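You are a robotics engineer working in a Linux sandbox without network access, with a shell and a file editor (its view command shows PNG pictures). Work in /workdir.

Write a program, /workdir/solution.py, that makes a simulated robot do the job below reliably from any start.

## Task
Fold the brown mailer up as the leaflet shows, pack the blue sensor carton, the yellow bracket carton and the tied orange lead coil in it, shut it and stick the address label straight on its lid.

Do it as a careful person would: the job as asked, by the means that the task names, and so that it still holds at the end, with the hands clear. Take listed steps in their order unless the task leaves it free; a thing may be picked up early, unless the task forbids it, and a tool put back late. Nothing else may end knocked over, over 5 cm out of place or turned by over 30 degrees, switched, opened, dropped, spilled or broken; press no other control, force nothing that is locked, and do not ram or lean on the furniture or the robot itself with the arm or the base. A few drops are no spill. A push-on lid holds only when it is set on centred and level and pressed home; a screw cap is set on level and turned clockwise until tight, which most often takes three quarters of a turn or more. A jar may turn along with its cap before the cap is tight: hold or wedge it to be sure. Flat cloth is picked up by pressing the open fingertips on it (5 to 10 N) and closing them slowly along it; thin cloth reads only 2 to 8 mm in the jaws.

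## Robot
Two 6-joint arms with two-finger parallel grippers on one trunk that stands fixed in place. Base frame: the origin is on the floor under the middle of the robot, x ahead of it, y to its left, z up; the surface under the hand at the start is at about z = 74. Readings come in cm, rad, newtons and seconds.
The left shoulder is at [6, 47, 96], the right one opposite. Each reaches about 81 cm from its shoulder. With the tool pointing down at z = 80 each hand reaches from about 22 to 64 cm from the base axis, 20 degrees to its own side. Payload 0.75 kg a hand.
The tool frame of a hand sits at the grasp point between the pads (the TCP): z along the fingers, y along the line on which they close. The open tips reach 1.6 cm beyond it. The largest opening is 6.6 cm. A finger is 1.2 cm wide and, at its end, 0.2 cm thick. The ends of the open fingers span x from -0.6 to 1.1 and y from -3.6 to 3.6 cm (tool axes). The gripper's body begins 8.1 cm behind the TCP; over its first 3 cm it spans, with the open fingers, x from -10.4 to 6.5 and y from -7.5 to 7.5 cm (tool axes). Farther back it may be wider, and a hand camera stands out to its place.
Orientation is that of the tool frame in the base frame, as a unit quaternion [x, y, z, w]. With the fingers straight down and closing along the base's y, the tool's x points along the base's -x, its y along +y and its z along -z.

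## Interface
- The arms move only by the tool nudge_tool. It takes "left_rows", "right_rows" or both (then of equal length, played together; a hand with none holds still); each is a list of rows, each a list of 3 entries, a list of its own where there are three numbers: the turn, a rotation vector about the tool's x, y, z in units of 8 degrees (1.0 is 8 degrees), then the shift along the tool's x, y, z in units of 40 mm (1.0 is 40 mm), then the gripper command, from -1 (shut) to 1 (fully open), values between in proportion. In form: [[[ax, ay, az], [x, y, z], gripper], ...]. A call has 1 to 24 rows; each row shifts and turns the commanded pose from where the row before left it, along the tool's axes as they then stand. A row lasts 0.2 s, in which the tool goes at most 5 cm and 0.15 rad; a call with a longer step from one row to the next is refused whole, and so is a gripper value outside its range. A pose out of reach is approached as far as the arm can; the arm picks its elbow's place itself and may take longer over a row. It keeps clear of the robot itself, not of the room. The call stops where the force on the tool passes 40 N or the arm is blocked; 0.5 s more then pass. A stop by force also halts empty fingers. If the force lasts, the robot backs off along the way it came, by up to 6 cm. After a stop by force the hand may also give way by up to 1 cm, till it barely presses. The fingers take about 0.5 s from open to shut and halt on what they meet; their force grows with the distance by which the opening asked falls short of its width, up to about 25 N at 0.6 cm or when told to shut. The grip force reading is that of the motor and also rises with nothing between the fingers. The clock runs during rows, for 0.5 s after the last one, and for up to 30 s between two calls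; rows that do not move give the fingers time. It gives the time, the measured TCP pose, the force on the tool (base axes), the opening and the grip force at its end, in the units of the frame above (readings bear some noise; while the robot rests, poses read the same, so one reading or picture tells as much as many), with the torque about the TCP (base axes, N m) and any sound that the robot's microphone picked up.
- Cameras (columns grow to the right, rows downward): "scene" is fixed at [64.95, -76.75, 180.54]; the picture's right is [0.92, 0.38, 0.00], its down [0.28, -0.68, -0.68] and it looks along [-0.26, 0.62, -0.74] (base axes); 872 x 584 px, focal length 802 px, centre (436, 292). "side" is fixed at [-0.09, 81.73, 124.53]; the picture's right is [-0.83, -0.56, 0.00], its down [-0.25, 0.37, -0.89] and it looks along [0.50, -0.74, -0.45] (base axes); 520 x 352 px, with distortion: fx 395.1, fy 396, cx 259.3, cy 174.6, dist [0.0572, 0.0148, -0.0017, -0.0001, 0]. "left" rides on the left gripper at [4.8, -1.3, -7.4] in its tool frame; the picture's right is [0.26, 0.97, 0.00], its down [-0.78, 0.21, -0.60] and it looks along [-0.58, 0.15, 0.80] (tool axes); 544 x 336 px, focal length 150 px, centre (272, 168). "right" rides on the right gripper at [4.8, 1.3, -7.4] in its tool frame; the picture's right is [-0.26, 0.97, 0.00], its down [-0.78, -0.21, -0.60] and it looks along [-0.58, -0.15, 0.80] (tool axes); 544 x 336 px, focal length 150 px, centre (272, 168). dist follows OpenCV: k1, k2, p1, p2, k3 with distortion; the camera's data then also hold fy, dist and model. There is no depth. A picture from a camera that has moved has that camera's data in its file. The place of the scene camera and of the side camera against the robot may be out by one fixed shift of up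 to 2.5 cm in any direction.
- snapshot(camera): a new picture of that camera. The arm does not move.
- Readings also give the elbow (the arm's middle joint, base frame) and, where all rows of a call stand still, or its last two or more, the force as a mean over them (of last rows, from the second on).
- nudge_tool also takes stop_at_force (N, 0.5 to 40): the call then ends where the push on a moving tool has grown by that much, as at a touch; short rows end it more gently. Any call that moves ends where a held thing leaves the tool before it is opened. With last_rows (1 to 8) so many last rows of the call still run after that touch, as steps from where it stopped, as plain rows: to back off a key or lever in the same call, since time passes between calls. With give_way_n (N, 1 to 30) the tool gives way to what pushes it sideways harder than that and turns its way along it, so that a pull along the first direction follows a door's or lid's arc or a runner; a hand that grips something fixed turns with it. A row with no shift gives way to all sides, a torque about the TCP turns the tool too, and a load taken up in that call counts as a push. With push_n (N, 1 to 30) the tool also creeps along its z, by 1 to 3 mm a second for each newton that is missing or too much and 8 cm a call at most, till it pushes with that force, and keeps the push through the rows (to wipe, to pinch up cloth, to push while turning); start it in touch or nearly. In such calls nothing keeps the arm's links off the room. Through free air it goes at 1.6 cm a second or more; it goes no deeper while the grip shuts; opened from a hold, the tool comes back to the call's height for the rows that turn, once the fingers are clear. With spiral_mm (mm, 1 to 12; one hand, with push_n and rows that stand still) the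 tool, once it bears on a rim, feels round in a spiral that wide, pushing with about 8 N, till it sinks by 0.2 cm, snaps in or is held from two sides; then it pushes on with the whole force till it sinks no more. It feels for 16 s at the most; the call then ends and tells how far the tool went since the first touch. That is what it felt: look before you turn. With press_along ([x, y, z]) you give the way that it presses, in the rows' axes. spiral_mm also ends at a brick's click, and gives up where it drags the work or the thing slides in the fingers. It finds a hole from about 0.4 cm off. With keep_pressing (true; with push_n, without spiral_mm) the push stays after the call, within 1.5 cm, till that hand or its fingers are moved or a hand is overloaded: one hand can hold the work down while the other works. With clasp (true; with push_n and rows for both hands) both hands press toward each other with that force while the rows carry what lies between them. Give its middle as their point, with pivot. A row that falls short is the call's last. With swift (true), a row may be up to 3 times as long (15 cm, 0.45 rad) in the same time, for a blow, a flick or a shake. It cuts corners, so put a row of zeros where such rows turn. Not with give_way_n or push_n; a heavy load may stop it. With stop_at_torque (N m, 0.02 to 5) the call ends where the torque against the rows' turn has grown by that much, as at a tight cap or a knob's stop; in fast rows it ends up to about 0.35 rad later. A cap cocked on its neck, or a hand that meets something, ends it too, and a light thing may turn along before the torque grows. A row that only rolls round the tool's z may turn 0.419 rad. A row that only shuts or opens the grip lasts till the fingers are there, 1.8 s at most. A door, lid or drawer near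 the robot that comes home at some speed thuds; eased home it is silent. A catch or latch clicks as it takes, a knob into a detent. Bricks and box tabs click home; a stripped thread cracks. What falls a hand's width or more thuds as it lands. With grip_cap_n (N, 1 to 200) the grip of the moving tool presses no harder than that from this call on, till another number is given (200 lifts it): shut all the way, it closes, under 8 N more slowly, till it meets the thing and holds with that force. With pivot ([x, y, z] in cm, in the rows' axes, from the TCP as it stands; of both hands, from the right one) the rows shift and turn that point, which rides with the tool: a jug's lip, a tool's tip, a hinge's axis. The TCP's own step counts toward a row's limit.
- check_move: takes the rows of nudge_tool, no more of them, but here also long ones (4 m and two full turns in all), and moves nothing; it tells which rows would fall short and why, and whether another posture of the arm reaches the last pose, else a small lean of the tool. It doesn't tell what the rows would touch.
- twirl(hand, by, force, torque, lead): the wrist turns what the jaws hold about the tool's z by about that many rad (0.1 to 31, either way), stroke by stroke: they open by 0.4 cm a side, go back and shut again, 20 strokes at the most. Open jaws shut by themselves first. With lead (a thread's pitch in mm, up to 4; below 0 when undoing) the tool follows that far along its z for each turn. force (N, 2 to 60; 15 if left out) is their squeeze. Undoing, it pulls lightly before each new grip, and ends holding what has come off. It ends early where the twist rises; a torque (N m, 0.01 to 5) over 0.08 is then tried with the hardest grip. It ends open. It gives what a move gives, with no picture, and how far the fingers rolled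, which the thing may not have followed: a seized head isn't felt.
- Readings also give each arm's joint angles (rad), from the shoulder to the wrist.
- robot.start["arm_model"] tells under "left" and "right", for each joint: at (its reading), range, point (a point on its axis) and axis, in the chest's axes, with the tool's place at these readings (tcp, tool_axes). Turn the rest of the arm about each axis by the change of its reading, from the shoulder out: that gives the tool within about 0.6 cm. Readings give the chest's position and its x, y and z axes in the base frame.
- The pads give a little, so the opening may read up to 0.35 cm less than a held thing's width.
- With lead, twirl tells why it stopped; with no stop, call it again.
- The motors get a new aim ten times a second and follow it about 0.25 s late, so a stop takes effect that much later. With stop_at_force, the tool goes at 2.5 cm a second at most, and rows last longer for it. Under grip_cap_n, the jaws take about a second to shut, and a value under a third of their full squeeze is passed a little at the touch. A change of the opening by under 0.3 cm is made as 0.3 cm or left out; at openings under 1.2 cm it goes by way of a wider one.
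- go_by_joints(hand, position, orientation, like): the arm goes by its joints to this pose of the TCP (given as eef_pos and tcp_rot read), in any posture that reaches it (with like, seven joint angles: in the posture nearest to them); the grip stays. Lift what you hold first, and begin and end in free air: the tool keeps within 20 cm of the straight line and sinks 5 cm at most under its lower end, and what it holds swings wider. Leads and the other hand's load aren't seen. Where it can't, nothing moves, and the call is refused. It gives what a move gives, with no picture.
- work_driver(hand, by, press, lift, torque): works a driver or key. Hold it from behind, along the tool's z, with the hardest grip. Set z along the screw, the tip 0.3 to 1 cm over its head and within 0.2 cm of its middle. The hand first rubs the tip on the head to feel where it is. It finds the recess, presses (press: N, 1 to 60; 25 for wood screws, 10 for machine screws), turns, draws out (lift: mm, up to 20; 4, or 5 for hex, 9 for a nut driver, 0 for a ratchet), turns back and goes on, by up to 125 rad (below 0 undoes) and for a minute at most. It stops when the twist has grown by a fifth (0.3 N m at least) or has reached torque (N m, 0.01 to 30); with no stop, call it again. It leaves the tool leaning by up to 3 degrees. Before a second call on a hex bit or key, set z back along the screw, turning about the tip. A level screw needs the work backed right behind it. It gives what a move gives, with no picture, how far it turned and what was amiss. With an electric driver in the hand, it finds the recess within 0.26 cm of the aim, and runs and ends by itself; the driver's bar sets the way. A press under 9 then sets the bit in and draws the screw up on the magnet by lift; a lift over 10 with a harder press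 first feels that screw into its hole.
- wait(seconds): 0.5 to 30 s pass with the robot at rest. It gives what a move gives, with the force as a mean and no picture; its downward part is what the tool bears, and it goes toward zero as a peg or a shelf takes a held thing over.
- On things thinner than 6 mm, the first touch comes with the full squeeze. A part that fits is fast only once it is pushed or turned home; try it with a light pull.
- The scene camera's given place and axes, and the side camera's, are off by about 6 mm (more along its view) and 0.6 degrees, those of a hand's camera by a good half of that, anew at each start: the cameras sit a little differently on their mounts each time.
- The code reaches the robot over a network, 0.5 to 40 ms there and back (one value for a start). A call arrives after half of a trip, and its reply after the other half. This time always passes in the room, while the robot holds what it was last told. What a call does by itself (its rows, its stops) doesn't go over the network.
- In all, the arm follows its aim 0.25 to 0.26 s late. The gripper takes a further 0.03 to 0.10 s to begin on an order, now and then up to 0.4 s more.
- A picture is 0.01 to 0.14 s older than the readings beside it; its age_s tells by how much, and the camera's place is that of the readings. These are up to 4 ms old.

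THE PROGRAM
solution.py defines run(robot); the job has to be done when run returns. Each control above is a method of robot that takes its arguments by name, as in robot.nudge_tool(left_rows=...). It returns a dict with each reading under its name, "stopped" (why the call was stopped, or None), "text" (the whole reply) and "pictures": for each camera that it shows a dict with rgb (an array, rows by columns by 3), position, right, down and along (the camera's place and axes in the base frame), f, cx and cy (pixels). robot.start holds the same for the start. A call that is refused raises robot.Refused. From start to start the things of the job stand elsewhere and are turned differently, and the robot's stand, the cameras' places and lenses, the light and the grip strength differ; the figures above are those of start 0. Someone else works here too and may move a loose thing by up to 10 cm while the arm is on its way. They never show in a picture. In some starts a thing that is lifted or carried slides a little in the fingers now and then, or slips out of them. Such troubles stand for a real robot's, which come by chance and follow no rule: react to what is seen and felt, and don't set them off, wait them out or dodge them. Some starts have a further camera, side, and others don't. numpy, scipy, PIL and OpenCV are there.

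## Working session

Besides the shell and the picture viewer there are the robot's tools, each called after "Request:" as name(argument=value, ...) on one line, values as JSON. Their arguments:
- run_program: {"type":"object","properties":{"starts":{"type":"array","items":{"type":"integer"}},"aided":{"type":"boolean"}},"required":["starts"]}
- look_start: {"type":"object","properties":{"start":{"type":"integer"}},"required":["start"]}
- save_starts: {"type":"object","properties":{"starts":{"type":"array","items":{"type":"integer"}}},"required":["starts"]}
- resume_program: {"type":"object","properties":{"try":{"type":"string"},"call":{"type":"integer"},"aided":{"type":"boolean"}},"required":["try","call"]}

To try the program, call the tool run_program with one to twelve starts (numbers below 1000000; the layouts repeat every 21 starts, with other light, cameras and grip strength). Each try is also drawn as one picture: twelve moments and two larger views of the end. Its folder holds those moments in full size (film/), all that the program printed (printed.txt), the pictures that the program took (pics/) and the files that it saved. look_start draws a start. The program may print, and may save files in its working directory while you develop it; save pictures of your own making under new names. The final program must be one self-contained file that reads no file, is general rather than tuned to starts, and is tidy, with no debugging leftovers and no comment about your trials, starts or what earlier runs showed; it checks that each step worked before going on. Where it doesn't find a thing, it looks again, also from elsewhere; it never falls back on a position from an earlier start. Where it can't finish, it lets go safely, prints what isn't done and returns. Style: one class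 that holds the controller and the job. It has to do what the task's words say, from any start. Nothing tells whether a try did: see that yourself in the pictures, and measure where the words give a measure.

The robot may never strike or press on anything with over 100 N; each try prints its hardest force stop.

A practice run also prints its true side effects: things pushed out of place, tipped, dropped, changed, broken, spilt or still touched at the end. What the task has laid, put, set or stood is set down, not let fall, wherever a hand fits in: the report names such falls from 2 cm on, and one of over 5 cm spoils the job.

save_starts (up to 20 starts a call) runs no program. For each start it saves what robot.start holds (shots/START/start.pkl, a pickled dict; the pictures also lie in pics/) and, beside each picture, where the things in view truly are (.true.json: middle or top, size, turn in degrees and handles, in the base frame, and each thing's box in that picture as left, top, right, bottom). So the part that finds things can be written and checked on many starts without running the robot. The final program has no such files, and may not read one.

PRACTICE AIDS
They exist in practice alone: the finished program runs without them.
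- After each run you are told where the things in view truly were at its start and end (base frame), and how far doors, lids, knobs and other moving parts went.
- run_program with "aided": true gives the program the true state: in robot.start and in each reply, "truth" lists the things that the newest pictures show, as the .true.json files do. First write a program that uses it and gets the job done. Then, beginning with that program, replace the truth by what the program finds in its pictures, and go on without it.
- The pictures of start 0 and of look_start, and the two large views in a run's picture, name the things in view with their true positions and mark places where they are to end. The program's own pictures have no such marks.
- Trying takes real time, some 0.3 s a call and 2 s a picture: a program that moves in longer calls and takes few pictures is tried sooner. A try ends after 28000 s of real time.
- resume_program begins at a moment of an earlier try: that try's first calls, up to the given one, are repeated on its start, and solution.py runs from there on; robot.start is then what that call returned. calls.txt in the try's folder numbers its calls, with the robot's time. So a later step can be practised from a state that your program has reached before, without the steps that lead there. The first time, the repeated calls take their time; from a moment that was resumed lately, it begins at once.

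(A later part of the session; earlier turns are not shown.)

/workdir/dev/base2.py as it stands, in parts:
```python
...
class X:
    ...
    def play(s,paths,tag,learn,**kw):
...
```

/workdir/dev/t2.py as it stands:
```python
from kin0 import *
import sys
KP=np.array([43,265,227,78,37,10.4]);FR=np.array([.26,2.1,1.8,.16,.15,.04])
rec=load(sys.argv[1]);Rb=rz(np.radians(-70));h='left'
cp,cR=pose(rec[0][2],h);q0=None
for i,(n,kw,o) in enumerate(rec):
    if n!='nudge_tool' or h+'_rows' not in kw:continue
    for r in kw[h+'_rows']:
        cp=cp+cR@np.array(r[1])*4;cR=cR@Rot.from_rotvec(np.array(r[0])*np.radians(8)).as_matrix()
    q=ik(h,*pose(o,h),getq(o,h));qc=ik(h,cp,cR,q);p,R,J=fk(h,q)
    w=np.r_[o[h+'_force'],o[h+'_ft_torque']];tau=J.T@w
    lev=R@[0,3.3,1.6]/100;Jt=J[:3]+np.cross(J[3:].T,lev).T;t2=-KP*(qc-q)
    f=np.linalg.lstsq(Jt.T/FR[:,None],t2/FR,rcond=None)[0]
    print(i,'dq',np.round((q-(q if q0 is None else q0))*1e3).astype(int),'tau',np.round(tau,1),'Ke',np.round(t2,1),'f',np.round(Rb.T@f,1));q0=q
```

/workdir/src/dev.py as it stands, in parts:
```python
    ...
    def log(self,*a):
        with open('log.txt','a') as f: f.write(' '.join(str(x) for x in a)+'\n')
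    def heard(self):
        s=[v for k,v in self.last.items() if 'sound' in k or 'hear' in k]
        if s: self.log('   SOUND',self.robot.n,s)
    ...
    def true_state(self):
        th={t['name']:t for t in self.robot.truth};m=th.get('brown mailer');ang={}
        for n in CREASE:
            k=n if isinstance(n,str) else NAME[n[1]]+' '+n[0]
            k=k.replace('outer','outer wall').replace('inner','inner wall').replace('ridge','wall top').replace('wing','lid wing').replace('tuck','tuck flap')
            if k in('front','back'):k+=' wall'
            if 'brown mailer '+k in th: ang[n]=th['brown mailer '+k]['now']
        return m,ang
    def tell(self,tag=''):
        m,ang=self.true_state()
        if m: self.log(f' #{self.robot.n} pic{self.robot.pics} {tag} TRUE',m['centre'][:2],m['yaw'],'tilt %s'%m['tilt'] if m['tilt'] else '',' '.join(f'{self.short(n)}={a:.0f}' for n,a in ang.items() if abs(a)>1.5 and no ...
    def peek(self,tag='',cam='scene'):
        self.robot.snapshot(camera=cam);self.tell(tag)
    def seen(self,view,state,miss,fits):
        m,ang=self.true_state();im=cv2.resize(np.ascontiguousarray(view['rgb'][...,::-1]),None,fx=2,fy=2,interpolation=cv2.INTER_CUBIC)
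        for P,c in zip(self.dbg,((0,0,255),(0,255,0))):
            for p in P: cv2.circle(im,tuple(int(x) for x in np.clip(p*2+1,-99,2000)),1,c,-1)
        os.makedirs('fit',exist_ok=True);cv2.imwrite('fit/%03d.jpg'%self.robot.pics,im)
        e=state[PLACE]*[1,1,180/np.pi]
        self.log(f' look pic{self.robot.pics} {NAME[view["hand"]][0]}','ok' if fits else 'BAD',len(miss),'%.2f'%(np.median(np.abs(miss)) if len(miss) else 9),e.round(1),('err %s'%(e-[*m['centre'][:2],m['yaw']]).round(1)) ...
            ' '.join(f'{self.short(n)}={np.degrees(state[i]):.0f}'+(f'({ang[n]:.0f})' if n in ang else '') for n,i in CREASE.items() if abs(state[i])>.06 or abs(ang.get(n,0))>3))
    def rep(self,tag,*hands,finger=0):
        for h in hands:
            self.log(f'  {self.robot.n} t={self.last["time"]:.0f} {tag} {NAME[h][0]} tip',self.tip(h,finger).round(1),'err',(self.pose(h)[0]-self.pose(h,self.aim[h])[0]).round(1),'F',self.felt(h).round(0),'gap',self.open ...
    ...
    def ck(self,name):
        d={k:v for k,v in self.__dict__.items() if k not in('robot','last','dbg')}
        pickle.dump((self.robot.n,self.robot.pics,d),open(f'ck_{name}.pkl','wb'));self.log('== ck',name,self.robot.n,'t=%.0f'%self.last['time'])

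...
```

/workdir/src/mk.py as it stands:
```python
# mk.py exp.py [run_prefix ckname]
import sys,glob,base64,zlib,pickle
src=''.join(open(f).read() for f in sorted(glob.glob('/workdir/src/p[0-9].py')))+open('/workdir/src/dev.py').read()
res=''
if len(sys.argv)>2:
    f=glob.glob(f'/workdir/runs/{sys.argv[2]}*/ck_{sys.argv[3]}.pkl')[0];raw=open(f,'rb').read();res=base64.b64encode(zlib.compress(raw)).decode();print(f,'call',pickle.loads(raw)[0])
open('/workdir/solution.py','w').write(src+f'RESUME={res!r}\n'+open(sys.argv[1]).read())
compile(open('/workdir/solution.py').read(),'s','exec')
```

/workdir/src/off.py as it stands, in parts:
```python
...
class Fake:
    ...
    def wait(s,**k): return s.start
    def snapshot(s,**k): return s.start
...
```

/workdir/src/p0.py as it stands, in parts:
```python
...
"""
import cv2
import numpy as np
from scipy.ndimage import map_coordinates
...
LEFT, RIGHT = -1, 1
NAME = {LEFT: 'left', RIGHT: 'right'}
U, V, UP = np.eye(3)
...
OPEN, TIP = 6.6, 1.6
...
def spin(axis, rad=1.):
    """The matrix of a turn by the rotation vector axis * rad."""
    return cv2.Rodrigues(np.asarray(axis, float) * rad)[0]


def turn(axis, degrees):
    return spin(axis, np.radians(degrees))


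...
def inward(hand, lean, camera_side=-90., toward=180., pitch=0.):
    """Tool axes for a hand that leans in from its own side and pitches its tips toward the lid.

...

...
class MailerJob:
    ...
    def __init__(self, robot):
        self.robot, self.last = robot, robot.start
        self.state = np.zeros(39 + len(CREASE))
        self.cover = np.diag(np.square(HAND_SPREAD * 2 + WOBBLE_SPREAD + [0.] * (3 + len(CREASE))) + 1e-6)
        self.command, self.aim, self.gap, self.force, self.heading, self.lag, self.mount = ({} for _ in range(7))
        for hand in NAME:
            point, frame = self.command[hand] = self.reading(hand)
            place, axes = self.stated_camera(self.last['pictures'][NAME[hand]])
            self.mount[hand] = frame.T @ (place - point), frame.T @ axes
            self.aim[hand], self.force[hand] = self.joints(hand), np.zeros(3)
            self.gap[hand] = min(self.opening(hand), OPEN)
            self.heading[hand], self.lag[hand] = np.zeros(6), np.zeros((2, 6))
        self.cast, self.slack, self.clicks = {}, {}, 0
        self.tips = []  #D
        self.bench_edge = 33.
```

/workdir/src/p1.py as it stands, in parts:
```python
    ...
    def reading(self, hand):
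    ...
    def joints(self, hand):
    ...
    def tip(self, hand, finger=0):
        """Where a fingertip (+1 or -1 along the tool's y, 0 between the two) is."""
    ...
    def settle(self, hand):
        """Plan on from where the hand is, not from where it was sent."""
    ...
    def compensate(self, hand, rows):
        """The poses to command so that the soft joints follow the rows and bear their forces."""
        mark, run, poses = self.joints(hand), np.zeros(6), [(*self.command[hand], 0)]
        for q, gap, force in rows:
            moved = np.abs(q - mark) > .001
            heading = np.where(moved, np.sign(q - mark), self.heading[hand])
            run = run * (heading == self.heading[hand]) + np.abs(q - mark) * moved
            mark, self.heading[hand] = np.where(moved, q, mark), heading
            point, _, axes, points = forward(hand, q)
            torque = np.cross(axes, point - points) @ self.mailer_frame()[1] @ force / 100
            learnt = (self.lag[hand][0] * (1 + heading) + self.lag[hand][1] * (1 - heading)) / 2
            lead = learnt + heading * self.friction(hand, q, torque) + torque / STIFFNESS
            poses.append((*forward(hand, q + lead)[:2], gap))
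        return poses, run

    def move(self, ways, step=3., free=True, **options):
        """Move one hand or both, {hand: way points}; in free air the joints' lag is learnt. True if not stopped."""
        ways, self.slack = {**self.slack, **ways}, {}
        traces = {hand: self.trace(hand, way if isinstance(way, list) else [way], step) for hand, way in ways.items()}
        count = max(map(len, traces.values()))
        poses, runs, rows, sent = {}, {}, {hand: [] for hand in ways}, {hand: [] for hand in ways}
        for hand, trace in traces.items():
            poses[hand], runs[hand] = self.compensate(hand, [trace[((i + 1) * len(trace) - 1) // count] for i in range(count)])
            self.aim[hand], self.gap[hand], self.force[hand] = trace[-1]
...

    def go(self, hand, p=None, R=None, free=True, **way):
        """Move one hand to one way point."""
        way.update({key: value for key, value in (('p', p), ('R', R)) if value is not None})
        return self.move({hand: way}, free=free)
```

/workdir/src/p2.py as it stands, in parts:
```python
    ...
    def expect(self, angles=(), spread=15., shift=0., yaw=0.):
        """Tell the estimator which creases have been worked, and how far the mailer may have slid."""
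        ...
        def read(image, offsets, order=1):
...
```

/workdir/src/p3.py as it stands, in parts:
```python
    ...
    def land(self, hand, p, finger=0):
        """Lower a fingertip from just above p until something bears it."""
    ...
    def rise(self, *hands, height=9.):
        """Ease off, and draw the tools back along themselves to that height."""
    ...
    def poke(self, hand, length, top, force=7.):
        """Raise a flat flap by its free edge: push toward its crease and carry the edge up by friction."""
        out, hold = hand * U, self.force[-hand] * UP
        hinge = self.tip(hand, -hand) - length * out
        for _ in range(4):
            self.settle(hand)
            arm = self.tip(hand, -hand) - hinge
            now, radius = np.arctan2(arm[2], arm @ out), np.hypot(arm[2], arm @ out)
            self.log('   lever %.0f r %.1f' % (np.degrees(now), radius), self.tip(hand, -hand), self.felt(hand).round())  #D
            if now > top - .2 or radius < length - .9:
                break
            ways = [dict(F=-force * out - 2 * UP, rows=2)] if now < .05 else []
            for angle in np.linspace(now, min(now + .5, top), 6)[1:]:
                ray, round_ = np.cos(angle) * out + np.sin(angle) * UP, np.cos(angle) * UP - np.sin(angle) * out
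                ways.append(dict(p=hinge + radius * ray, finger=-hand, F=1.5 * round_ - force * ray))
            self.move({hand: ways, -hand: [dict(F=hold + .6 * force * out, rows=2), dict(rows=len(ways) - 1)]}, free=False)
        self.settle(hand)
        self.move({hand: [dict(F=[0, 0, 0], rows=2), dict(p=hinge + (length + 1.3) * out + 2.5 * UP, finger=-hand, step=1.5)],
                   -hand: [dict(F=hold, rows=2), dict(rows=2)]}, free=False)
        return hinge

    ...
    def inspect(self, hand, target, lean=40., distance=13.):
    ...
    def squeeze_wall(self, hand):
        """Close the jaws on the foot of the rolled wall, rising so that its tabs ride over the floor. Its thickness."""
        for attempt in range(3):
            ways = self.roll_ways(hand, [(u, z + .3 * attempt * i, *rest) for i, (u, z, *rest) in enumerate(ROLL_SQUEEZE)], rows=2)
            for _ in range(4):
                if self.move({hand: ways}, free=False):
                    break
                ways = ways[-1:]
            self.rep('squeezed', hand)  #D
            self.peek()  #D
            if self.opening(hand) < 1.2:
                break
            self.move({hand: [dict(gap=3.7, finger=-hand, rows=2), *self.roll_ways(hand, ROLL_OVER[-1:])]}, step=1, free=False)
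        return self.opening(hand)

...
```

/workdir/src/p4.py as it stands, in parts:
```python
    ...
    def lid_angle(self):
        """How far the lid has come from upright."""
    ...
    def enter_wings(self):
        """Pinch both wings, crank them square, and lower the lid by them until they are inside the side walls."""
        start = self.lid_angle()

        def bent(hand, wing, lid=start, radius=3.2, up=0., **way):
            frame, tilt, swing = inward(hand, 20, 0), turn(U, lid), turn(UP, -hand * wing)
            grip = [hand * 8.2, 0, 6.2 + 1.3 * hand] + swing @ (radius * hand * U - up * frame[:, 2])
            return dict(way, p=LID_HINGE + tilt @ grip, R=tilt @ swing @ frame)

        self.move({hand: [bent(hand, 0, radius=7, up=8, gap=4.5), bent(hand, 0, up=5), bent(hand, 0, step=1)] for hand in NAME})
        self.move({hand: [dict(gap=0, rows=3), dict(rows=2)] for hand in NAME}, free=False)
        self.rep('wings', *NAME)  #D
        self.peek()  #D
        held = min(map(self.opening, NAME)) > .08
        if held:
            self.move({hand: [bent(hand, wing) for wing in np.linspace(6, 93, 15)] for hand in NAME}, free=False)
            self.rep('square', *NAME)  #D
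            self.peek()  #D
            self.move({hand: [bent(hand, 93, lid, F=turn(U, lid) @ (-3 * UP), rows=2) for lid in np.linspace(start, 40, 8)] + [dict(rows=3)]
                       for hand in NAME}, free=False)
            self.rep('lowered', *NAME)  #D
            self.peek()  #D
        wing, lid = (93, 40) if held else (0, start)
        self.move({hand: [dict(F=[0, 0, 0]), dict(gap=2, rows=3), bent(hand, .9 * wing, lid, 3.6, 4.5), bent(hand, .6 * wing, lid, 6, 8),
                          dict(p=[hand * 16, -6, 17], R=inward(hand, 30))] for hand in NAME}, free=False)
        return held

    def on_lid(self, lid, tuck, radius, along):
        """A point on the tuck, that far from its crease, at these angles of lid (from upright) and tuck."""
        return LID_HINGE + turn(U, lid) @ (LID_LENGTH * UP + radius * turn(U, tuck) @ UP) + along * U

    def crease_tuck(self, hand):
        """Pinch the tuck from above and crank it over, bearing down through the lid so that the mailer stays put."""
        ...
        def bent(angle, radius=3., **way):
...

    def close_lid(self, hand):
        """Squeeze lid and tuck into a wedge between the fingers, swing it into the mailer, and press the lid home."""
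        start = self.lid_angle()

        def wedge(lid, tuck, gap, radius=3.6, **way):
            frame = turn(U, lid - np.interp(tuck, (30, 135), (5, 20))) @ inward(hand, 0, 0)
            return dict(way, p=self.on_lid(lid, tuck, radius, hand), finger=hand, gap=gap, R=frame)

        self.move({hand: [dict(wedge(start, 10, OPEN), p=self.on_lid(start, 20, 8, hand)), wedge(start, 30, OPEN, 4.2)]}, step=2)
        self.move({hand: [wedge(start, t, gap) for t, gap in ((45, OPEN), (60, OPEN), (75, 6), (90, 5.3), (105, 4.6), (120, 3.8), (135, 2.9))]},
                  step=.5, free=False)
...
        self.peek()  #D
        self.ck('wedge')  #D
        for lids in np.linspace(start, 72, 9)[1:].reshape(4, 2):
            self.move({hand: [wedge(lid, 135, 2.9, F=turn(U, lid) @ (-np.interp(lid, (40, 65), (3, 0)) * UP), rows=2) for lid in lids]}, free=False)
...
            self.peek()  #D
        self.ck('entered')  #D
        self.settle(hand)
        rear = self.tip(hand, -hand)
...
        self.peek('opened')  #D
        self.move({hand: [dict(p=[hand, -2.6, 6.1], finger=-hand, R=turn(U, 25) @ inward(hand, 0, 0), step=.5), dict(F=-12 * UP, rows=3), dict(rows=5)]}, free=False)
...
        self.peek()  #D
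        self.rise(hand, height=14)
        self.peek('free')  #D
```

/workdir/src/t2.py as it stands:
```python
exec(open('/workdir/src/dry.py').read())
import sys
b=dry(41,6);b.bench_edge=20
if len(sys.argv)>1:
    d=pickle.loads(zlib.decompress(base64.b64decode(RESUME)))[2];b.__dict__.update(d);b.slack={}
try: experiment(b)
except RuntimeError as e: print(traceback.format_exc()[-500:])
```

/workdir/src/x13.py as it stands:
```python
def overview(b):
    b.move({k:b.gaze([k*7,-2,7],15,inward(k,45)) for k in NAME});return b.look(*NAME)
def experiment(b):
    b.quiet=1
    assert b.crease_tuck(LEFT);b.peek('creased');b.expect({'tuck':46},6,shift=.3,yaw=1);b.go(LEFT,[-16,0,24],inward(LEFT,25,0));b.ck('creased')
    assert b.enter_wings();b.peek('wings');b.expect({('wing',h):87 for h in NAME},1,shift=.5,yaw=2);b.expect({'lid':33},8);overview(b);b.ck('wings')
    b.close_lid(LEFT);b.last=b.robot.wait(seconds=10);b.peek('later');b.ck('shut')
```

```bash
cd /workdir; ./L 260 | sed -E 's/(front|back|[fb]ear.|outer.|ridge.|inner.)=[-0-9()]+ ?//g'
```

```text
/workdir/runs/058_start20
  222 t=408 tuck l tip [-1.1  5.5 19.3] err [-0.1 -0.1 -0.6] F [5. 6. 0.] gap 0.18 33.1
  224 t=416 cranked l tip [-0.9  2.6 17. ] err [ 0.1  0.  -0.2] F [ 0. -1. 10.] gap 0.18 32.6
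 #225 pic58  TRUE [39.1, 3.9] -90.0 tilt 3 lid=6 tuck=82
 #228 pic59 creased TRUE [39.0, 4.3] -90.0  tuck=46
== ck creased 229 t=422
  231 t=429 wings l tip [-11.5   5.8  10.9] err [-0.1  0.2  0.1] F [-1. -1.  1.] gap 0.18 32.8
  231 t=429 wings r tip [11.4  5.5 13.4] err [ 0.  -0.1 -0. ] F [-2.  4. -1.] gap 0.18 33.2
 #232 pic60  TRUE [39.1, 4.4] -90.0  tuck=46
  233 t=433 square l tip [-7.9  2.3 10.9] err [ 0.2 -0.1  0.1] F [-3. -2.  3.] gap 0.18 33.1
  233 t=433 square r tip [ 7.5  2.3 13.5] err [-0.5 -0.1  0.1] F [ 3. -4.  1.] gap 0.18 32.9
 #234 pic61  TRUE [39.3, 3.4] -85.0  tuck=42 wingL=88 wingR=96
  235 t=437 lowered l tip [-7.7  0.4  7.9] err [0.3 0.3 0.2] F [7. 0. 5.] gap 0.18 33.2
  235 t=437 lowered r tip [ 7.6 -1.5  9.6] err [-0.4  0.1 -0. ] F [-5. -0. -0.] gap 0.21 33.3
 #236 pic62  TRUE [40.0, 3.2] -86.0 tilt 2 wingL=87 wingR=94
 #238 pic63 wings TRUE [40.4, 3.8] -90.0  tuck=41 wingL=60 wingR=53
 look pic64 l ok 415 0.50 [ 40.4   3.6 -89.7] err [ 0.  -0.2  0.3] lid=17 tuck=39(41) wingL=87(60) wingR=87(53)
 look pic65 r ok 447 0.50 [ 40.5   3.7 -89.8] err [ 0.1 -0.1  0.2] lid=17 tuck=40(41) wingL=87(60) wingR=87(53)
== ck wings 241 t=443
!!! stopped in row 15 (left hand): the held thing left the tool; the commanded pose is now the measured one []
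  243 t=452 wedge l tip [-0.8  1.  13.9] err [0. 0. 0.] F [-0. -1.  2.] gap 2.83 2.5
 #244 pic66  TRUE [41.2, 3.6] -90.0  lid=18 tuck=124 wingL=62 wingR=52
== ck wedge 244 t=452
  245 t=453 30.487489853985288 l tip [-1.1  0.2 13.1] err [-0.1  0.9  1.2] F [5. 4. 7.] gap 2.86 3.0
 #246 pic67  TRUE [40.9, 4.0] -88.0  lid=22 tuck=128 wingL=62 wingR=51
  247 t=454 44.32499323599019 l tip [-1.  -0.5 12. ] err [-0.1  1.5  1.8] F [5. 4. 9.] gap 2.91 5.2
 #248 pic68  TRUE [40.9, 4.0] -88.0  lid=28 tuck=132 wingL=62 wingR=50
  249 t=456 58.162496617995096 l tip [-1.  -0.6 10.8] err [-0.1  2.2  2.6] F [ 1.  5. 18.] gap 3.07 10.3
 #250 pic69  TRUE [40.1, 4.1] -87.0  lid=28 tuck=147 wingL=58 wingR=50
  251 t=458 72.0 l tip [-0.9  0.4 10.8] err [-0.   3.5  4.7] F [-1.  9. 29.] gap 3.2 14.8
 #252 pic70  TRUE [40.1, 4.1] -87.0 tilt 1 lid=28 tuck=161 wingL=56 wingR=48
== ck entered 252 t=458
 #254 pic71 opened TRUE [39.2, 4.1] -85.0  lid=25 tuck=86 wingL=49 wingR=49
  256 t=466 pressed l tip [-0.8 -1.2  7.8] err [0.2 1.3 1.5] F [ 2.  2. 16.] gap 5.69 5.9
 #257 pic72  TRUE [34.4, 3.1] -89.0  lid=24 tuck=97 wingL=46
 #259 pic73 free TRUE [32.8, 3.3] -86.0  lid=18 tuck=86 wingL=46 wingR=47
 #261 pic74 later TRUE [32.7, 3.4] -86.0  lid=18 tuck=86 wingL=46 wingR=47
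== ck shut 261 t=478
end t=478 calls 261
```

```bash
cd /workdir/src; python3 - <<'E'
s=open('p1.py').read()
a=s.index("    def move(self");b=s.index("    def go(self")
s=s[:a]+'''    def play(self, poses, carrying=False):
        """Send hands through commanded poses, {hand: [(point, axes, opening)]}. True unless they were stopped.

        The robot also stops when card slips from between the fingers; unless a thing is carried, it is sent on.
        """
        count, done, slips = max(map(len, poses.values())), 0, 0
        while done < count:
            rows, at, marks = {NAME[hand] + '_rows': [] for hand in poses}, dict(self.command), []
            while done < count and len(marks) < 24:
                steps = {hand: (p[done][0] - at[hand][0], Rotation.from_matrix(at[hand][1].T @ p[done][1]).as_rotvec())
                         for hand, p in poses.items()}
                parts = 1 + int(max(max(np.linalg.norm(a) / 4.8, np.linalg.norm(b) / .145) for a, b in steps.values()))
                for hand, (shift, twist) in steps.items():
                    point, frame = at[hand]
                    rows[NAME[hand] + '_rows'].append([(np.degrees(twist) / 8 / parts).tolist(), (shift @ frame / 4 / parts).tolist(),
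                                                       float(np.clip(2 * poses[hand][done][2] / OPEN - 1, -1, 1))])
                    at[hand] = point + shift / parts, frame @ spin(twist / parts)
                marks.append(done)
                done += parts == 1
            self.last = self.robot.nudge_tool(**rows)
            self.clicks += self.last.get('heard', '').count('click')
            self.heard()  #D
            stop = self.last['stopped'] or ''
            if not stop and not any('reach' in key for key in self.last):
                self.command = at
                continue
            self.log('!!!', stop, [(k, v) for k, v in self.last.items() if 'reach' in k])  #D
            idle = {hand: (*at[hand], self.gap[hand]) for hand in NAME if hand not in poses}
            self.command, row = {hand: self.reading(hand) for hand in NAME}, re.search(r'row (\\d+)', stop)
            if 'left the tool' in stop and row and not carrying and slips < 5:
                poses, done = {**poses, **{hand: [pose] * count for hand, pose in idle.items()}}, marks[int(row[1]) - 1]
                slips += 1
                continue
            for hand in poses:
                self.force[hand] = np.zeros(3)
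                self.settle(hand)
            if any(self.force[hand].any() for hand in idle):
                self.play({hand: [pose] for hand, pose in idle.items()})
            return False
        return True

    def move(self, ways, step=3., free=True, carrying=False):
        """Move one hand or both, {hand: way points}; in free air the joints' lag is learnt. True if not stopped."""
        traces = {hand: self.trace(hand, way if isinstance(way, list) else [way], step) for hand, way in ways.items()}
        count = max(map(len, traces.values()))
        poses, runs, before = {}, {}, dict(self.command)
        for hand, trace in traces.items():
            poses[hand], runs[hand] = self.compensate(hand, [trace[((i + 1) * len(trace) - 1) // count] for i in range(count)])
            self.aim[hand], self.gap[hand], self.force[hand] = trace[-1]
        if not self.play(poses, carrying):
            return False
        for hand in ways:
            gentle = np.linalg.norm(poses[hand][-1][0] - ([before[hand]] + poses[hand])[-2][0]) < 1.4
            if free and gentle and not self.force[hand].any():
                miss = np.clip(self.aim[hand] - self.joints(hand), -.01, .01) * (runs[hand] > .01)
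                self.lag[hand] += miss * (.45 + .15 * np.outer([1, -1], self.heading[hand]))
        return True

'''+s[b:]
s=s.replace("np.zeros(6), [(*self.command[hand], 0)]","np.zeros(6), []")
open('p1.py','w').write(s)
s=open('p0.py').read()
s=s.replace("self.cast, self.slack, self.clicks = {}, {}, 0","self.cast, self.clicks = {}, 0").replace("import cv2\n","import re\n\nimport cv2\n")
open('p0.py','w').write(s)
s=open('p3.py').read()
s=s.replace("""            for _ in range(4):
                if self.move({hand: ways}, free=False):
                    break
                ways = ways[-1:]
""","""            self.move({hand: ways}, free=False)
""")
open('p3.py','w').write(s)
s=open('dev.py').read()
s=s.replace("""        self.robot.snapshot(camera=cam);self.tell(tag)""","""        self.robot.snapshot(camera=cam)
        if getattr(self,'quiet',0):
            T={t['name']:t for t in self.robot.truth}
            for c in('left','right'):
                if not all('brown mailer '+k in T for k in('lid','tuck flap','left lid wing','right lid wing')):
                    self.robot.snapshot(camera=c);T.update({t['name']:t for t in self.robot.truth})
            self.robot.truth=list(T.values())
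        self.tell(tag)""")
open('dev.py','w').write(s)
s=open('p4.py').read()
s=s.replace("inward(hand, 20, 0), turn(U, lid), turn(UP","inward(hand, 18, 0), turn(U, lid), turn(UP").replace("radius=3.2, up=0.","radius=2.8, up=0.").replace("6.2 + 1.3 * hand","6.8 + 1.1 * hand")
s=s.replace("""np.linspace(start, 40, 8)] + [dict(rows=3)]
                       for hand in NAME}, free=False)
""","""np.linspace(start, 52, 10)]
                       for hand in NAME}, free=False)
            self.last = self.robot.wait(seconds=8)
""").replace("(93, 40) if held","(93, 52) if held")
s=s.replace("""        self.move({hand: [dict(F=[0, 0, 0]), dict(gap=2, rows=3), bent(hand, .9""","""        self.move({hand: [dict(F=[0, 0, 0]), dict(gap=2, rows=3), dict(rows=2)] for hand in NAME}, free=False)
        self.peek('opened')  #D
        self.move({hand: [bent(hand, .9""")
open('p4.py','w').write(s)
s=open('x13.py').read()
s=s.replace("    assert b.crease_tuck(LEFT);b.peek('creased');b.expect({'tuck':46},6,shift=.3,yaw=1);b.go(LEFT,[-16,0,24],inward(LEFT,25,0));b.ck('creased')\n","")
s=s.replace("b.ck('wings')","b.ck('wings');assert b.true_state()[1][('wing',1)]>78")
open('x13.py','w').write(s)
E
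python3 mk.py x13.py 058 creased; python3 t2.py r | head -4
```

```text
/workdir/runs/058_start20/ck_creased.pkl call 229
enter_wings:842<experiment:979 {'l rail hand': 0.1, 'l rail tuck': -0.3, 'r rail hand': 0.1}
enter_wings:845<experiment:979 {'l rail hand': 0.1, 'l rail tuck': -0.3, 'r rail hand': 0.1}
enter_wings:851<experiment:979 {'l rail hand': 0.1, 'r rail hand': 0.1}
enter_wings:853<experiment:979 {'l rail plate': -0.9, 'l cam plate': -1.3, 'l wrist plate': 0.2, 'r rail plate': -1.2, 'r cam plate': -1.6, 'l limit5': 0.4}Traceback (most recent call last):
  File "/workdir/src/t2.py", line 6, in <module>
    try: experiment(b)
         ~~~~~~~~~~^^^
  File "<string>", line 979, in experiment
KeyError: ('wing', 1)
```

```bash
cd /workdir/src; python3 - <<'E'
s=open('p4.py').read()
a=s.index("        self.move({hand: [bent(hand, .9");b=s.index("        return held\n\n    def on_lid")
s=s[:a]+'''        clear = {hand: bent(hand, wing, lid, 2.8, 3.2 - hand) for hand in NAME}
        self.move({hand: [way, dict(p=way['p'] + 5.5 * hand * U + UP), dict(p=[hand * 16, -4, 16], R=inward(hand, 0, pitch=20))]
                   for hand, way in clear.items()}, step=2, free=False)
'''+s[b:]
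open('p4.py','w').write(s)
s=open('x13.py').read()
s=s.replace("b.true_state()[1][('wing',1)]>78","b.true_state()[1].get(('wing',1),80)>78")
open('x13.py','w').write(s)
E
python3 mk.py x13.py 058 creased; python3 t2.py r | head -6
```

```text
/workdir/runs/058_start20/ck_creased.pkl call 229
enter_wings:842<experiment:980 {'l rail hand': 0.1, 'l rail tuck': -0.3, 'r rail hand': 0.1}
enter_wings:845<experiment:980 {'l rail hand': 0.1, 'l rail tuck': -0.3, 'r rail hand': 0.1}
enter_wings:851<experiment:980 {'l rail hand': 0.1, 'r rail hand': 0.1}
enter_wings:854<experiment:980 {'l rail hand': 0.0, 'r rail hand': 0.0}
close_lid:897<experiment:981 {'l rail tuck': 0.5, 'l cam tuck': 0.5}
close_lid:897<experiment:981 {'l rail tuck': 0.5}
```

Request:
resume_program(try="058_start20", call=229, aided=true)

```text
start 20: the program ran to its end; ended at 483 s after 40 calls; force stops 0; side effects: none; picture: runs/059_start20/film.png
truly, at the start (base frame, cm): brown mailer middle [31.3, 0.2, 74.1], turned -87.0 degrees; blue sensor carton middle [35.0, 38.4, 74.9], turned -115.0 degrees; brown mailer inside top [31.7, 0.3, 74.3], turned -87.0 degrees; yellow bracket carton middle [44.7, 23.5, 74.9], turned 130.0 degrees; tied orange lead coil middle [64.7, 34.0, 74.8], turned -112.0 degrees; address label middle [27.2, -33.1, 81.5], turned -118.0 degrees; brown mailer back wall middle [39.8, 0.7, 74.1], turned to -0.0 degrees (shut 90.0, open 0.0); brown mailer right back ear middle [40.3, -10.8, 74.1], turned to 0.0 degrees (shut 90.0, open 0.0); brown mailer right outer wall middle [32.0, -12.0, 74.1], turned to -0.0 degrees (shut 90.0, open 0.0); brown mailer right wall top middle [32.2, -15.2, 74.1], turned to 0.0 degrees (shut 90.0, open 0.0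); brown mailer front wall middle [22.8, -0.2, 74.1], turned to 0.0 degrees (shut 90.0, open 0.0); brown mailer right front ear middle [23.5, -11.7, 74.1], turned to -0.0 degrees (shut 90.0, open 0.0); brown mailer lid middle [48.2, 1.2, 74.1], turned to -0.0 degrees (shut 90.0, open 0.0); brown mailer right inner wall middle [32.3, -18.4, 74.1], turned to 0.0 degrees (shut 90.0, open 0.0); brown mailer right lid wing middle [48.9, -9.1, 74.1], turned to 0.0 degrees (shut 90.0, open 0.0); brown mailer left back ear middle [39.0, 12.2, 74.1], turned to 0.0 degrees (shut 90.0, open 0.0)
truly, at the end (base frame, cm): brown mailer middle [45.9, 4.6, 74.2], turned -92.0 degrees; blue sensor carton middle [35.0, 38.4, 74.9], turned -115.0 degrees; brown mailer inside top [46.3, 4.6, 74.3], turned -92.0 degrees; yellow bracket carton middle [51.5, 23.1, 74.9], turned 125.0 degrees; tied orange lead coil middle [64.7, 34.0, 74.8], turned -112.0 degrees; address label middle [27.2, -33.1, 81.5], turned -118.0 degrees; brown mailer tuck flap middle [39.3, 4.9, 84.2], turned to 49.1 degrees (shut 90.0, open 0.0); brown mailer front wall middle [40.2, 4.9, 77.0], turned to 90.4 degrees (shut 90.0, open 0.0); brown mailer right lid wing middle [45.1, -3.6, 80.7], turned to 87.7 degrees (shut 90.0, open 0.0); brown mailer right wall top middle [45.5, -4.4, 79.9], turned to 95.0 degrees (shut 90.0, open 0.0); brown mailer lid middle [46.5, 4.6, 82.6], turned to 60.4 degrees (shut 90.0, open 0.0); brown mailer left lid wing middle [45.8, 12.9, 80.7], turned to 87.7 degrees (shut 90.0, open 0.0); brown mailer right front ear middle [42.4, -4.2, 76.9], turned to 89.5 degrees (shut 90.0, open 0.0); brown mailer right outer wall middle [45.5, -4.7, 77.1], turned to 89.6 degrees (shut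 90.0, open 0.0); brown mailer left wall top middle [46.2, 13.6, 79.9], turned to 95.0 degrees (shut 90.0, open 0.0); brown mailer right inner wall middle [45.5, -4.1, 77.0], turned to 85.4 degrees (shut 90.0, open 0.0)
truly, parts that move: brown mailer back wall turns from 90 (shut) to 0 (open) degrees: -0 at the start, -0 to 91.2 on the way, 90.8 at the end; brown mailer right back ear turns from 90 (shut) to 0 (open) degrees: 0 at the start, 0 to 0 on the way, 0 at the end; brown mailer right outer wall turns from 90 (shut) to 0 (open) degrees: -0 at the start, -0 to 89.6 on the way, 89.6 at the end; brown mailer right wall top turns from 90 (shut) to 0 (open) degrees: 0 at the start, 0 to 95.2 on the way, 95 at the end; brown mailer front wall turns from 90 (shut) to 0 (open) degrees: 0 at the start, 0 to 90.4 on the way, 90.4 at the end; brown mailer right front ear turns from 90 (shut) to 0 (open) degrees: -0 at the start, -0 to 89.5 on the way, 89.5 at the end; brown mailer lid turns from 90 (shut) to 0 (open) degrees: -0 at the start, -0.1 to 78.9 on the way, 60.4 at the end; brown mailer right inner wall turns from 90 (shut) to 0 (open) degrees: 0 at the start, 0 to 98.7 on the way, 85.4 at the end
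```

```bash
cd /workdir; ./L 260 | sed -E 's/(front|back|[fb]ear.|outer.|ridge.|inner.)=[-0-9()]+ ?//g'
```

```text
/workdir/runs/059_start20
  231 t=429 wings l tip [-11.2   5.7  11.5] err [-0.2  0.1 -0.2] F [3. 5. 0.] gap 0.18 33.1
  231 t=429 wings r tip [11.1  5.7 13.9] err [0.1 0.1 0. ] F [-2.  3.  0.] gap 0.18 32.8
 #232 pic60  TRUE [39.1, 4.2] -89.0  tuck=46
  233 t=433 square l tip [-8.   2.7 11.6] err [ 0.1 -0.1 -0. ] F [-3. -3.  0.] gap 0.18 33.0
  233 t=433 square r tip [ 7.4  2.6 14. ] err [-0.6 -0.2  0.2] F [ 4. -4.  0.] gap 0.18 33.1
 #234 pic61  TRUE [39.4, 3.4] -85.0  tuck=34 wingL=88 wingR=96
  236 t=446 lowered l tip [-7.8 -0.1  7.5] err [0.2 0.5 0.2] F [ 3. -1.  3.] gap 0.21 32.6
  236 t=446 lowered r tip [ 7.4 -2.3  8.6] err [-0.6  0.  -0.1] F [-3. -2.  0.] gap 0.18 33.0
 #239 pic64  TRUE [40.2, 3.5] -87.0 tilt 2 tuck=35 wingL=88 wingR=94
 #243 pic67 opened TRUE [40.6, 4.0] -89.0  wingL=81 wingR=81
 #247 pic70 wings TRUE [40.6, 4.0] -89.0  tuck=36 wingL=81 wingR=81
 look pic71 l ok 491 0.50 [ 40.6   3.7 -90. ] err [-0.  -0.3 -1. ] lid=30 tuck=37(36) wingL=87(81) wingR=87(81)
 look pic72 r ok 424 0.50 [ 40.8   3.9 -89.7] err [ 0.2 -0.1 -0.7] lid=30 tuck=36(36) wingL=87(81) wingR=87(81)
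== ck wings 250 t=453
  252 t=461 wedge l tip [-0.3 -0.8 14.6] err [ 0.6 -0.1  2.6] F [-9. -9. 20.] gap 2.94 0.7
 #253 pic73  TRUE [43.0, 3.0] -90.0  lid=30 tuck=71 wingL=82 wingR=82
== ck wedge 253 t=461
  254 t=462 39.971458195043155 l tip [-0.2 -0.7 13.8] err [0.7 1.  3.1] F [ 7.  1. 17.] gap 2.96 0.7
 #255 pic74  TRUE [43.3, 2.9] -90.0  lid=33 tuck=81 wingL=83 wingR=83
  256 t=464 50.64763879669544 l tip [-0.1 -0.5 13.2] err [0.8 1.8 3.9] F [10.  6. 20.] gap 3.09 5.1
 #257 pic75  TRUE [43.3, 2.9] -90.0  lid=33 tuck=92 wingL=84 wingR=84
  258 t=465 61.32381939834772 l tip [-1.5 -2.7  7.4] err [-0.5  0.2 -0.4] F [2. 1. 2.] gap 2.91 0.2
 #259 pic76  TRUE [45.5, 4.3] -91.0  lid=69 tuck=60 wingL=88 wingR=88
  260 t=466 72.0 l tip [-1.5 -2.8  5.9] err [-0.5  0.3 -0.2] F [ 0. -1.  4.] gap 2.91 0.1
 #261 pic77  TRUE [45.5, 4.3] -91.0  lid=73 tuck=65 wingL=88 wingR=88
== ck entered 261 t=466
 #263 pic78 opened TRUE [45.7, 4.4] -91.0  lid=74 tuck=53 wingL=88 wingR=88
  264 t=471 pressed l tip [-1.9 -2.9  5. ] err [-0.8 -0.3 -1.1] F [-0. -2.  2.] gap 5.46 0.2
 #265 pic79  TRUE [45.7, 4.4] -91.0  lid=79 tuck=57 wingL=88 wingR=88
 #267 pic80 free TRUE [45.9, 4.6] -92.0  lid=60 tuck=49 wingL=88 wingR=88
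 #269 pic81 later TRUE [45.9, 4.6] -92.0  lid=60 tuck=49 wingL=88 wingR=88
== ck shut 269 t=483
end t=483 calls 269
```

```bash
cd /workdir/src; python3 - <<'E'
s=open('p4.py').read()
a=s.index("        wing, lid = (93, 52)");b=s.index("    def on_lid(")
s=s[:a]+'''        wing, lid = (93, 52) if held else (0, start)
        for hand in (RIGHT, LEFT):
            clear = bent(hand, wing, lid, 2.8, 3.2 + hand)
            self.move({hand: [dict(F=[0, 0, 0]), dict(gap=2, rows=3), clear, dict(p=clear['p'] + 6 * hand * U + UP)]}, step=2, free=False)
            if hand == RIGHT and held:
                self.expect({('wing', side): 90 for side in NAME}, 1, shift=.7, yaw=2)
                self.expect({'lid': 52}, 4)
                self.inspect(hand, [6, -1, 7], 55, 11)
                self.peek()  #D
                self.ck('lowered')  #D
                self.pin_lid(hand)
        return held

    def pin_lid(self, hand):
        """Hold the mailer with one fingertip on its side wall, and the half-shut lid with the other."""
        frame = inward(hand, 55)
        gap = 5.2
        v = 5.65 - (gap * np.sin(np.radians(55)) + .2) * np.tan(np.radians(self.lid_angle())) + 1.1
        spot = np.array([hand * 8.7, v, 6.15])
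        self.move({hand: [dict(p=spot + 5 * hand * U + 2 * UP, finger=-hand, R=frame, gap=6.4), dict(p=spot + UP, finger=-hand, step=1)]})
        self.land(hand, spot, -hand)
        self.move({hand: [dict(F=-16 * UP, rows=2), dict(gap=gap, finger=-hand, rows=3)]}, free=False)
        self.rep('pinned', hand, finger=-hand)  #D
        self.peek()  #D

'''+s[b:]
s=s.replace("6.8 + 1.1 * hand","6.8 - 1.1 * hand").replace("inward(hand, 18, 0), turn(U, lid)","inward(hand, 20, 0), turn(U, lid)").replace("radius=2.8, up=0.","radius=3., up=0.").replace("lid, 2.8, 3.2 + hand","lid, 3, 3.2 + hand")
s=s.replace("            self.last = self.robot.wait(seconds=8)\n            self.rep('lowered'","            self.rep('lowered'")
a=s.index("    def close_lid(")
s=s[:a]+'''    def close_lid(self, hand):
        """Squeeze lid and tuck into a wedge between the fingers, swing it into the mailer, and press the lid home."""
        start = self.lid_angle()

        def wedge(lid, tuck, gap, radius=3.6, **way):
            frame = turn(U, lid - np.interp(tuck, (30, 120), (45, 29))) @ inward(hand, 0, 0)
            return dict(way, p=self.on_lid(lid, tuck, radius, hand), finger=hand, gap=gap, R=frame)

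        self.move({hand: [dict(wedge(start, 30, OPEN), p=self.on_lid(start, 0, 5, hand) + 4 * UP), wedge(start, 22, OPEN)]}, step=2)
        for part in (((45, OPEN), (60, OPEN), (75, 6.3), (90, 5.6)), ((105, 4.8), (120, 3.9))):
            self.move({hand: [wedge(start, t, gap) for t, gap in part]}, step=.5, free=False)
            self.rep('wedge', hand, finger=hand)  #D
            self.peek()  #D
        for lids in np.linspace(start, 72, 5)[1:].reshape(2, 2):
            self.move({hand: [wedge(lid, 120, 3.9, rows=2) for lid in lids]}, free=False)
            self.rep(lids[-1], hand, finger=hand)  #D
            self.peek()  #D
        self.ck('entered')  #D
        self.settle(hand)
        rear = self.tip(hand, -hand)
        self.move({hand: [dict(p=rear, finger=-hand, gap=5.5, rows=3)]}, free=False)
        self.peek('opened')  #D
        self.rise(-hand, height=12)
        self.move({hand: [dict(p=[hand, -2.2, 6.1], finger=-hand, R=turn(U, 25) @ inward(hand, 0, 0), step=.5), dict(F=-12 * UP, rows=3), dict(rows=5)]}, free=False)
        self.rep('pressed', hand, finger=-hand)  #D
        self.peek()  #D
        self.rise(hand, height=14)
        self.peek('free')  #D
'''
open('p4.py','w').write(s)
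E
cat > x13.py <<'E'
def experiment(b):
    b.quiet=1
    assert b.enter_wings();b.peek('wings');b.expect({'lid':50,'tuck':44},5,shift=.4,yaw=1);b.inspect(LEFT,[-4,-2,8],50,13);b.ck('wings');assert b.true_state()[1].get(('wing',1),90)>78
    b.close_lid(LEFT);b.last=b.robot.wait(seconds=10);b.peek('later');b.ck('shut')
E
python3 mk.py x13.py 058 creased; python3 t2.py r | head -20
```

```text
/workdir/runs/058_start20/ck_creased.pkl call 229
enter_wings:842<experiment:994 {'l rail hand': 0.0, 'r rail hand': 0.0, 'r rail tuck': -0.2}
enter_wings:845<experiment:994 {'l rail hand': 0.0, 'r rail hand': 0.0, 'r rail tuck': -0.2}
enter_wings:852<experiment:994 {'r rail hand': -0.1}
unreachable 1 [15.01  2.5  13.31] 0.5384615384615384 [ 56.  15. 125. -99.  15. 151.]
Traceback (most recent call last):
  File "/workdir/src/t2.py", line 6, in <module>
    try: experiment(b)
         ~~~~~~~~~~^^^
  File "<string>", line 994, in experiment
  File "<string>", line 856, in enter_wings
  File "<string>", line 667, in inspect
  File "<string>", line 24, in move
  File "<string>", line 236, in trace
RuntimeError: the right hand cannot reach where it has to
```

```bash
cd /workdir/src; python3 - <<'E'
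s=open('p4.py').read()
s=s.replace("""clear, dict(p=clear['p'] + 6 * hand * U + UP)]}, step=2, free=False)""","""clear, dict(p=clear['p'] + 6 * hand * U + UP),
                              dict(p=[hand * 18, -3, 13], R=inward(hand, 0, pitch=10))]}, step=2, free=False)""")
open('p4.py','w').write(s)
E
python3 mk.py x13.py 058 creased; python3 t2.py r | head -20
```

```text
/workdir/runs/058_start20/ck_creased.pkl call 229
enter_wings:842<experiment:995 {'l rail hand': 0.0, 'r rail hand': 0.0, 'r rail tuck': -0.2}
enter_wings:845<experiment:995 {'l rail hand': 0.0, 'r rail hand': 0.0, 'r rail tuck': -0.2}
enter_wings:852<experiment:995 {'r rail hand': -0.1}
pin_lid:869<enter_wings:860<experiment:995 {'r finger ridgeR': 0.6, 'r finger innerR': 0.5, 'r finger wingR': 0.1}
close_lid:913<experiment:996 {'l cam tuck': 0.4}
close_lid:919<experiment:996 {'l cam tuck': 0.4}
close_lid:922<experiment:996 {'l rail tuck': -0.0, 'l cam tuck': -0.2}
```

Request:
resume_program(try="058_start20", call=229, aided=true)

```text
start 20: the program ran to its end; ended at 488 s after 44 calls; force stops 0; side effects: none; picture: runs/060_start20/film.png
truly, at the start (base frame, cm): brown mailer middle [31.3, 0.2, 74.1], turned -87.0 degrees; blue sensor carton middle [35.0, 38.4, 74.9], turned -115.0 degrees; brown mailer inside top [31.7, 0.3, 74.3], turned -87.0 degrees; yellow bracket carton middle [44.7, 23.5, 74.9], turned 130.0 degrees; tied orange lead coil middle [64.7, 34.0, 74.8], turned -112.0 degrees; address label middle [27.2, -33.1, 81.5], turned -118.0 degrees; brown mailer back wall middle [39.8, 0.7, 74.1], turned to -0.0 degrees (shut 90.0, open 0.0); brown mailer right back ear middle [40.3, -10.8, 74.1], turned to 0.0 degrees (shut 90.0, open 0.0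); brown mailer right outer wall middle [32.0, -12.0, 74.1], turned to -0.0 degrees (shut 90.0, open 0.0); brown mailer right wall top middle [32.2, -15.2, 74.1], turned to 0.0 degrees (shut 90.0, open 0.0); brown mailer front wall middle [22.8, -0.2, 74.1], turned to 0.0 degrees (shut 90.0, open 0.0); brown mailer right front ear middle [23.5, -11.7, 74.1], turned to -0.0 degrees (shut 90.0, open 0.0); brown mailer lid middle [48.2, 1.2, 74.1], turned to -0.0 degrees (shut 90.0, open 0.0); brown mailer right inner wall middle [32.3, -18.4, 74.1], turned to 0.0 degrees (shut 90.0, open 0.0); brown mailer right lid wing middle [48.9, -9.1, 74.1], turned to 0.0 degrees (shut 90.0, open 0.0); brown mailer left back ear middle [39.0, 12.2, 74.1], turned to 0.0 degrees (shut 90.0, open 0.0)
truly, at the end (base frame, cm): brown mailer middle [40.2, 8.6, 74.1], turned -109.0 degrees; blue sensor carton middle [35.0, 38.4, 74.9], turned -115.0 degrees; brown mailer inside top [40.6, 8.5, 74.3], turned -109.0 degrees; yellow bracket carton middle [51.5, 23.1, 74.9], turned 125.0 degrees; tied orange lead coil middle [64.7, 34.0, 74.8], turned -112.0 degrees; address label middle [27.2, -33.1, 81.5], turned -118.0 degrees; brown mailer tuck flap middle [33.7, 10.8, 83.8], turned to 39.4 degrees (shut 90.0, open 0.0); brown mailer front wall middle [34.9, 10.4, 77.0], turned to 90.4 degrees (shut 90.0, open 0.0); brown mailer lid middle [40.7, 8.4, 82.2], turned to 64.4 degrees (shut 90.0, open 0.0); brown mailer left lid wing middle [42.4, 16.6, 80.3], turned to 88.2 degrees (shut 90.0, open 0.0); brown mailer right lid wing middle [37.2, 0.9, 80.3], turned to 88.2 degrees (shut 90.0, open 0.0); brown mailer left wall top middle [43.1, 17.1, 80.0], turned to 79.3 degrees (shut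 90.0, open 0.0); brown mailer right wall top middle [37.4, 0.0, 80.0], turned to 80.6 degrees (shut 90.0, open 0.0); brown mailer left inner wall middle [43.0, 16.8, 77.2], turned to 99.8 degrees (shut 90.0, open 0.0); brown mailer right inner wall middle [37.5, 0.4, 77.2], turned to 98.6 degrees (shut 90.0, open 0.0); brown mailer left outer wall middle [43.2, 17.5, 77.1], turned to 89.6 degrees (shut 90.0, open 0.0)
truly, parts that move: brown mailer back wall turns from 90 (shut) to 0 (open) degrees: -0 at the start, -0 to 91.3 on the way, 91.2 at the end; brown mailer right back ear turns from 90 (shut) to 0 (open) degrees: 0 at the start, 0 to 0 on the way, 0 at the end; brown mailer right outer wall turns from 90 (shut) to 0 (open) degrees: -0 at the start, -0 to 89.6 on the way, 89.6 at the end; brown mailer right wall top turns from 90 (shut) to 0 (open) degrees: 0 at the start, 0 to 80.6 on the way, 80.6 at the end; brown mailer front wall turns from 90 (shut) to 0 (open) degrees: 0 at the start, 0 to 90.4 on the way, 90.4 at the end; brown mailer right front ear turns from 90 (shut) to 0 (open) degrees: -0 at the start, -0 to 89.5 on the way, 89.5 at the end; brown mailer lid turns from 90 (shut) to 0 (open) degrees: -0 at the start, -0 to 86.5 on the way, 64.4 at the end; brown mailer right inner wall turns from 90 (shut) to 0 (open) degrees: 0 at the start, 0 to 98.7 on the way, 98.6 at the end
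```

```bash
cd /workdir; ./L 260 | sed -E 's/(front|back|[fb]ear.|outer.|ridge.|inner.)=[-0-9()]+ ?//g'
```

```text
/workdir/runs/060_start20
  231 t=429 wings l tip [-11.5   5.5  13.7] err [-0.2 -0.1 -0.1] F [2. 4. 0.] gap 0.18 33.1
  231 t=429 wings r tip [11.   5.7 11.8] err [-0.2  0.1  0.1] F [-4.  5.  0.] gap 0.18 32.8
 #232 pic60  TRUE [39.0, 4.3] -89.0  tuck=46
  233 t=432 square l tip [-7.9  2.4 13.8] err [ 0.2 -0.2 -0.1] F [-3. -3.  0.] gap 0.18 33.0
  233 t=432 square r tip [ 7.5  2.5 11.9] err [-0.5 -0.1  0.3] F [ 4. -3.  0.] gap 0.18 33.1
 #234 pic61  TRUE [39.3, 3.4] -85.0  tuck=31 wingL=88 wingR=96
  235 t=437 lowered l tip [-8.  -1.8  8.7] err [0.  0.6 0.2] F [2. 0. 3.] gap 0.18 33.1
  235 t=437 lowered r tip [ 7.1 -0.5  7.4] err [-0.9  0.1  0.3] F [-1. -2.  2.] gap 0.21 32.6
 #238 pic64  TRUE [40.3, 3.6] -87.0 tilt 2 lid=49 wingL=88 wingR=94
 look pic65 r ok 261 0.75 [ 40.4   3.7 -86.8] err [-0.1 -0.1 -0.8] lid=54(50) tuck=35(33) wingL=90(88) wingR=90(88)
 #242 pic66  TRUE [40.5, 3.8] -86.0 tilt 4 lid=50 tuck=33 wingL=88 wingR=88
== ck lowered 242 t=444
  247 t=450 land r tip [8.7 0.8 4.6] err [-0.1 -0.   0.2] F [ 2. -3.  3.] gap 6.6 0.0
  248 t=452 pinned r tip [9.6 1.4 3.8] err [ 0.8  0.6 -0.8] F [-2.  4.  8.] gap 5.3 2.7
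 #249 pic67  TRUE [39.5, 4.3] -92.0  lid=50 tuck=30 wingL=94 wingR=88
 #253 pic70 wings TRUE [37.5, 9.2] -106.0  tuck=36 wingL=86 wingR=86
 look pic71 l ok 362 0.50 [  38.3    8.  -103.8] err [ 0.8 -1.2  2.2] lid=35(32) tuck=45(36) wingL=90(86) wingR=90(86)
== ck wings 255 t=458
  257 t=465 wedge l tip [-1.1 -3.4 13.1] err [-0.1  0.1  0.1] F [4. 4. 2.] gap 5.64 0.6
 #258 pic72  TRUE [39.5, 8.6] -107.0  lid=42 tuck=62 wingL=87 wingR=87
  259 t=467 wedge l tip [-1.1 -2.1 12. ] err [-0.1 -0.1  0.2] F [2. 5. 2.] gap 3.9 0.2
 #260 pic73  TRUE [41.3, 7.9] -109.0  lid=48 tuck=63 wingL=88 wingR=88
  261 t=468 53.09904910578942 l tip [-1.3 -3.3  9. ] err [-0.3  0.2  0. ] F [3. 4. 1.] gap 3.87 0.0
 #262 pic74  TRUE [41.5, 8.0] -109.0  lid=63 tuck=61 wingL=88 wingR=88
  263 t=469 72.0 l tip [-1.3 -3.8  6. ] err [-0.3  0.2  0.1] F [1. 0. 3.] gap 3.87 0.0
 #264 pic75  TRUE [41.7, 7.9] -109.0  lid=76 tuck=60 wingL=88 wingR=88
== ck entered 264 t=469
 #266 pic76 opened TRUE [41.8, 7.9] -109.0 tilt 3 lid=76 tuck=58 wingL=88 wingR=88
  268 t=476 pressed l tip [-1.4 -1.8  6.3] err [-0.4  0.4  0.1] F [1. 1. 7.] gap 5.59 2.0
 #269 pic77  TRUE [41.0, 7.9] -109.0 tilt 1 lid=86 tuck=40 wingL=89 wingR=89
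 #271 pic78 free TRUE [40.2, 8.6] -109.0  lid=64 tuck=39 wingL=88 wingR=88
 #273 pic79 later TRUE [40.2, 8.6] -109.0  lid=64 tuck=39 wingL=88 wingR=88
== ck shut 273 t=488
end t=488 calls 273
```

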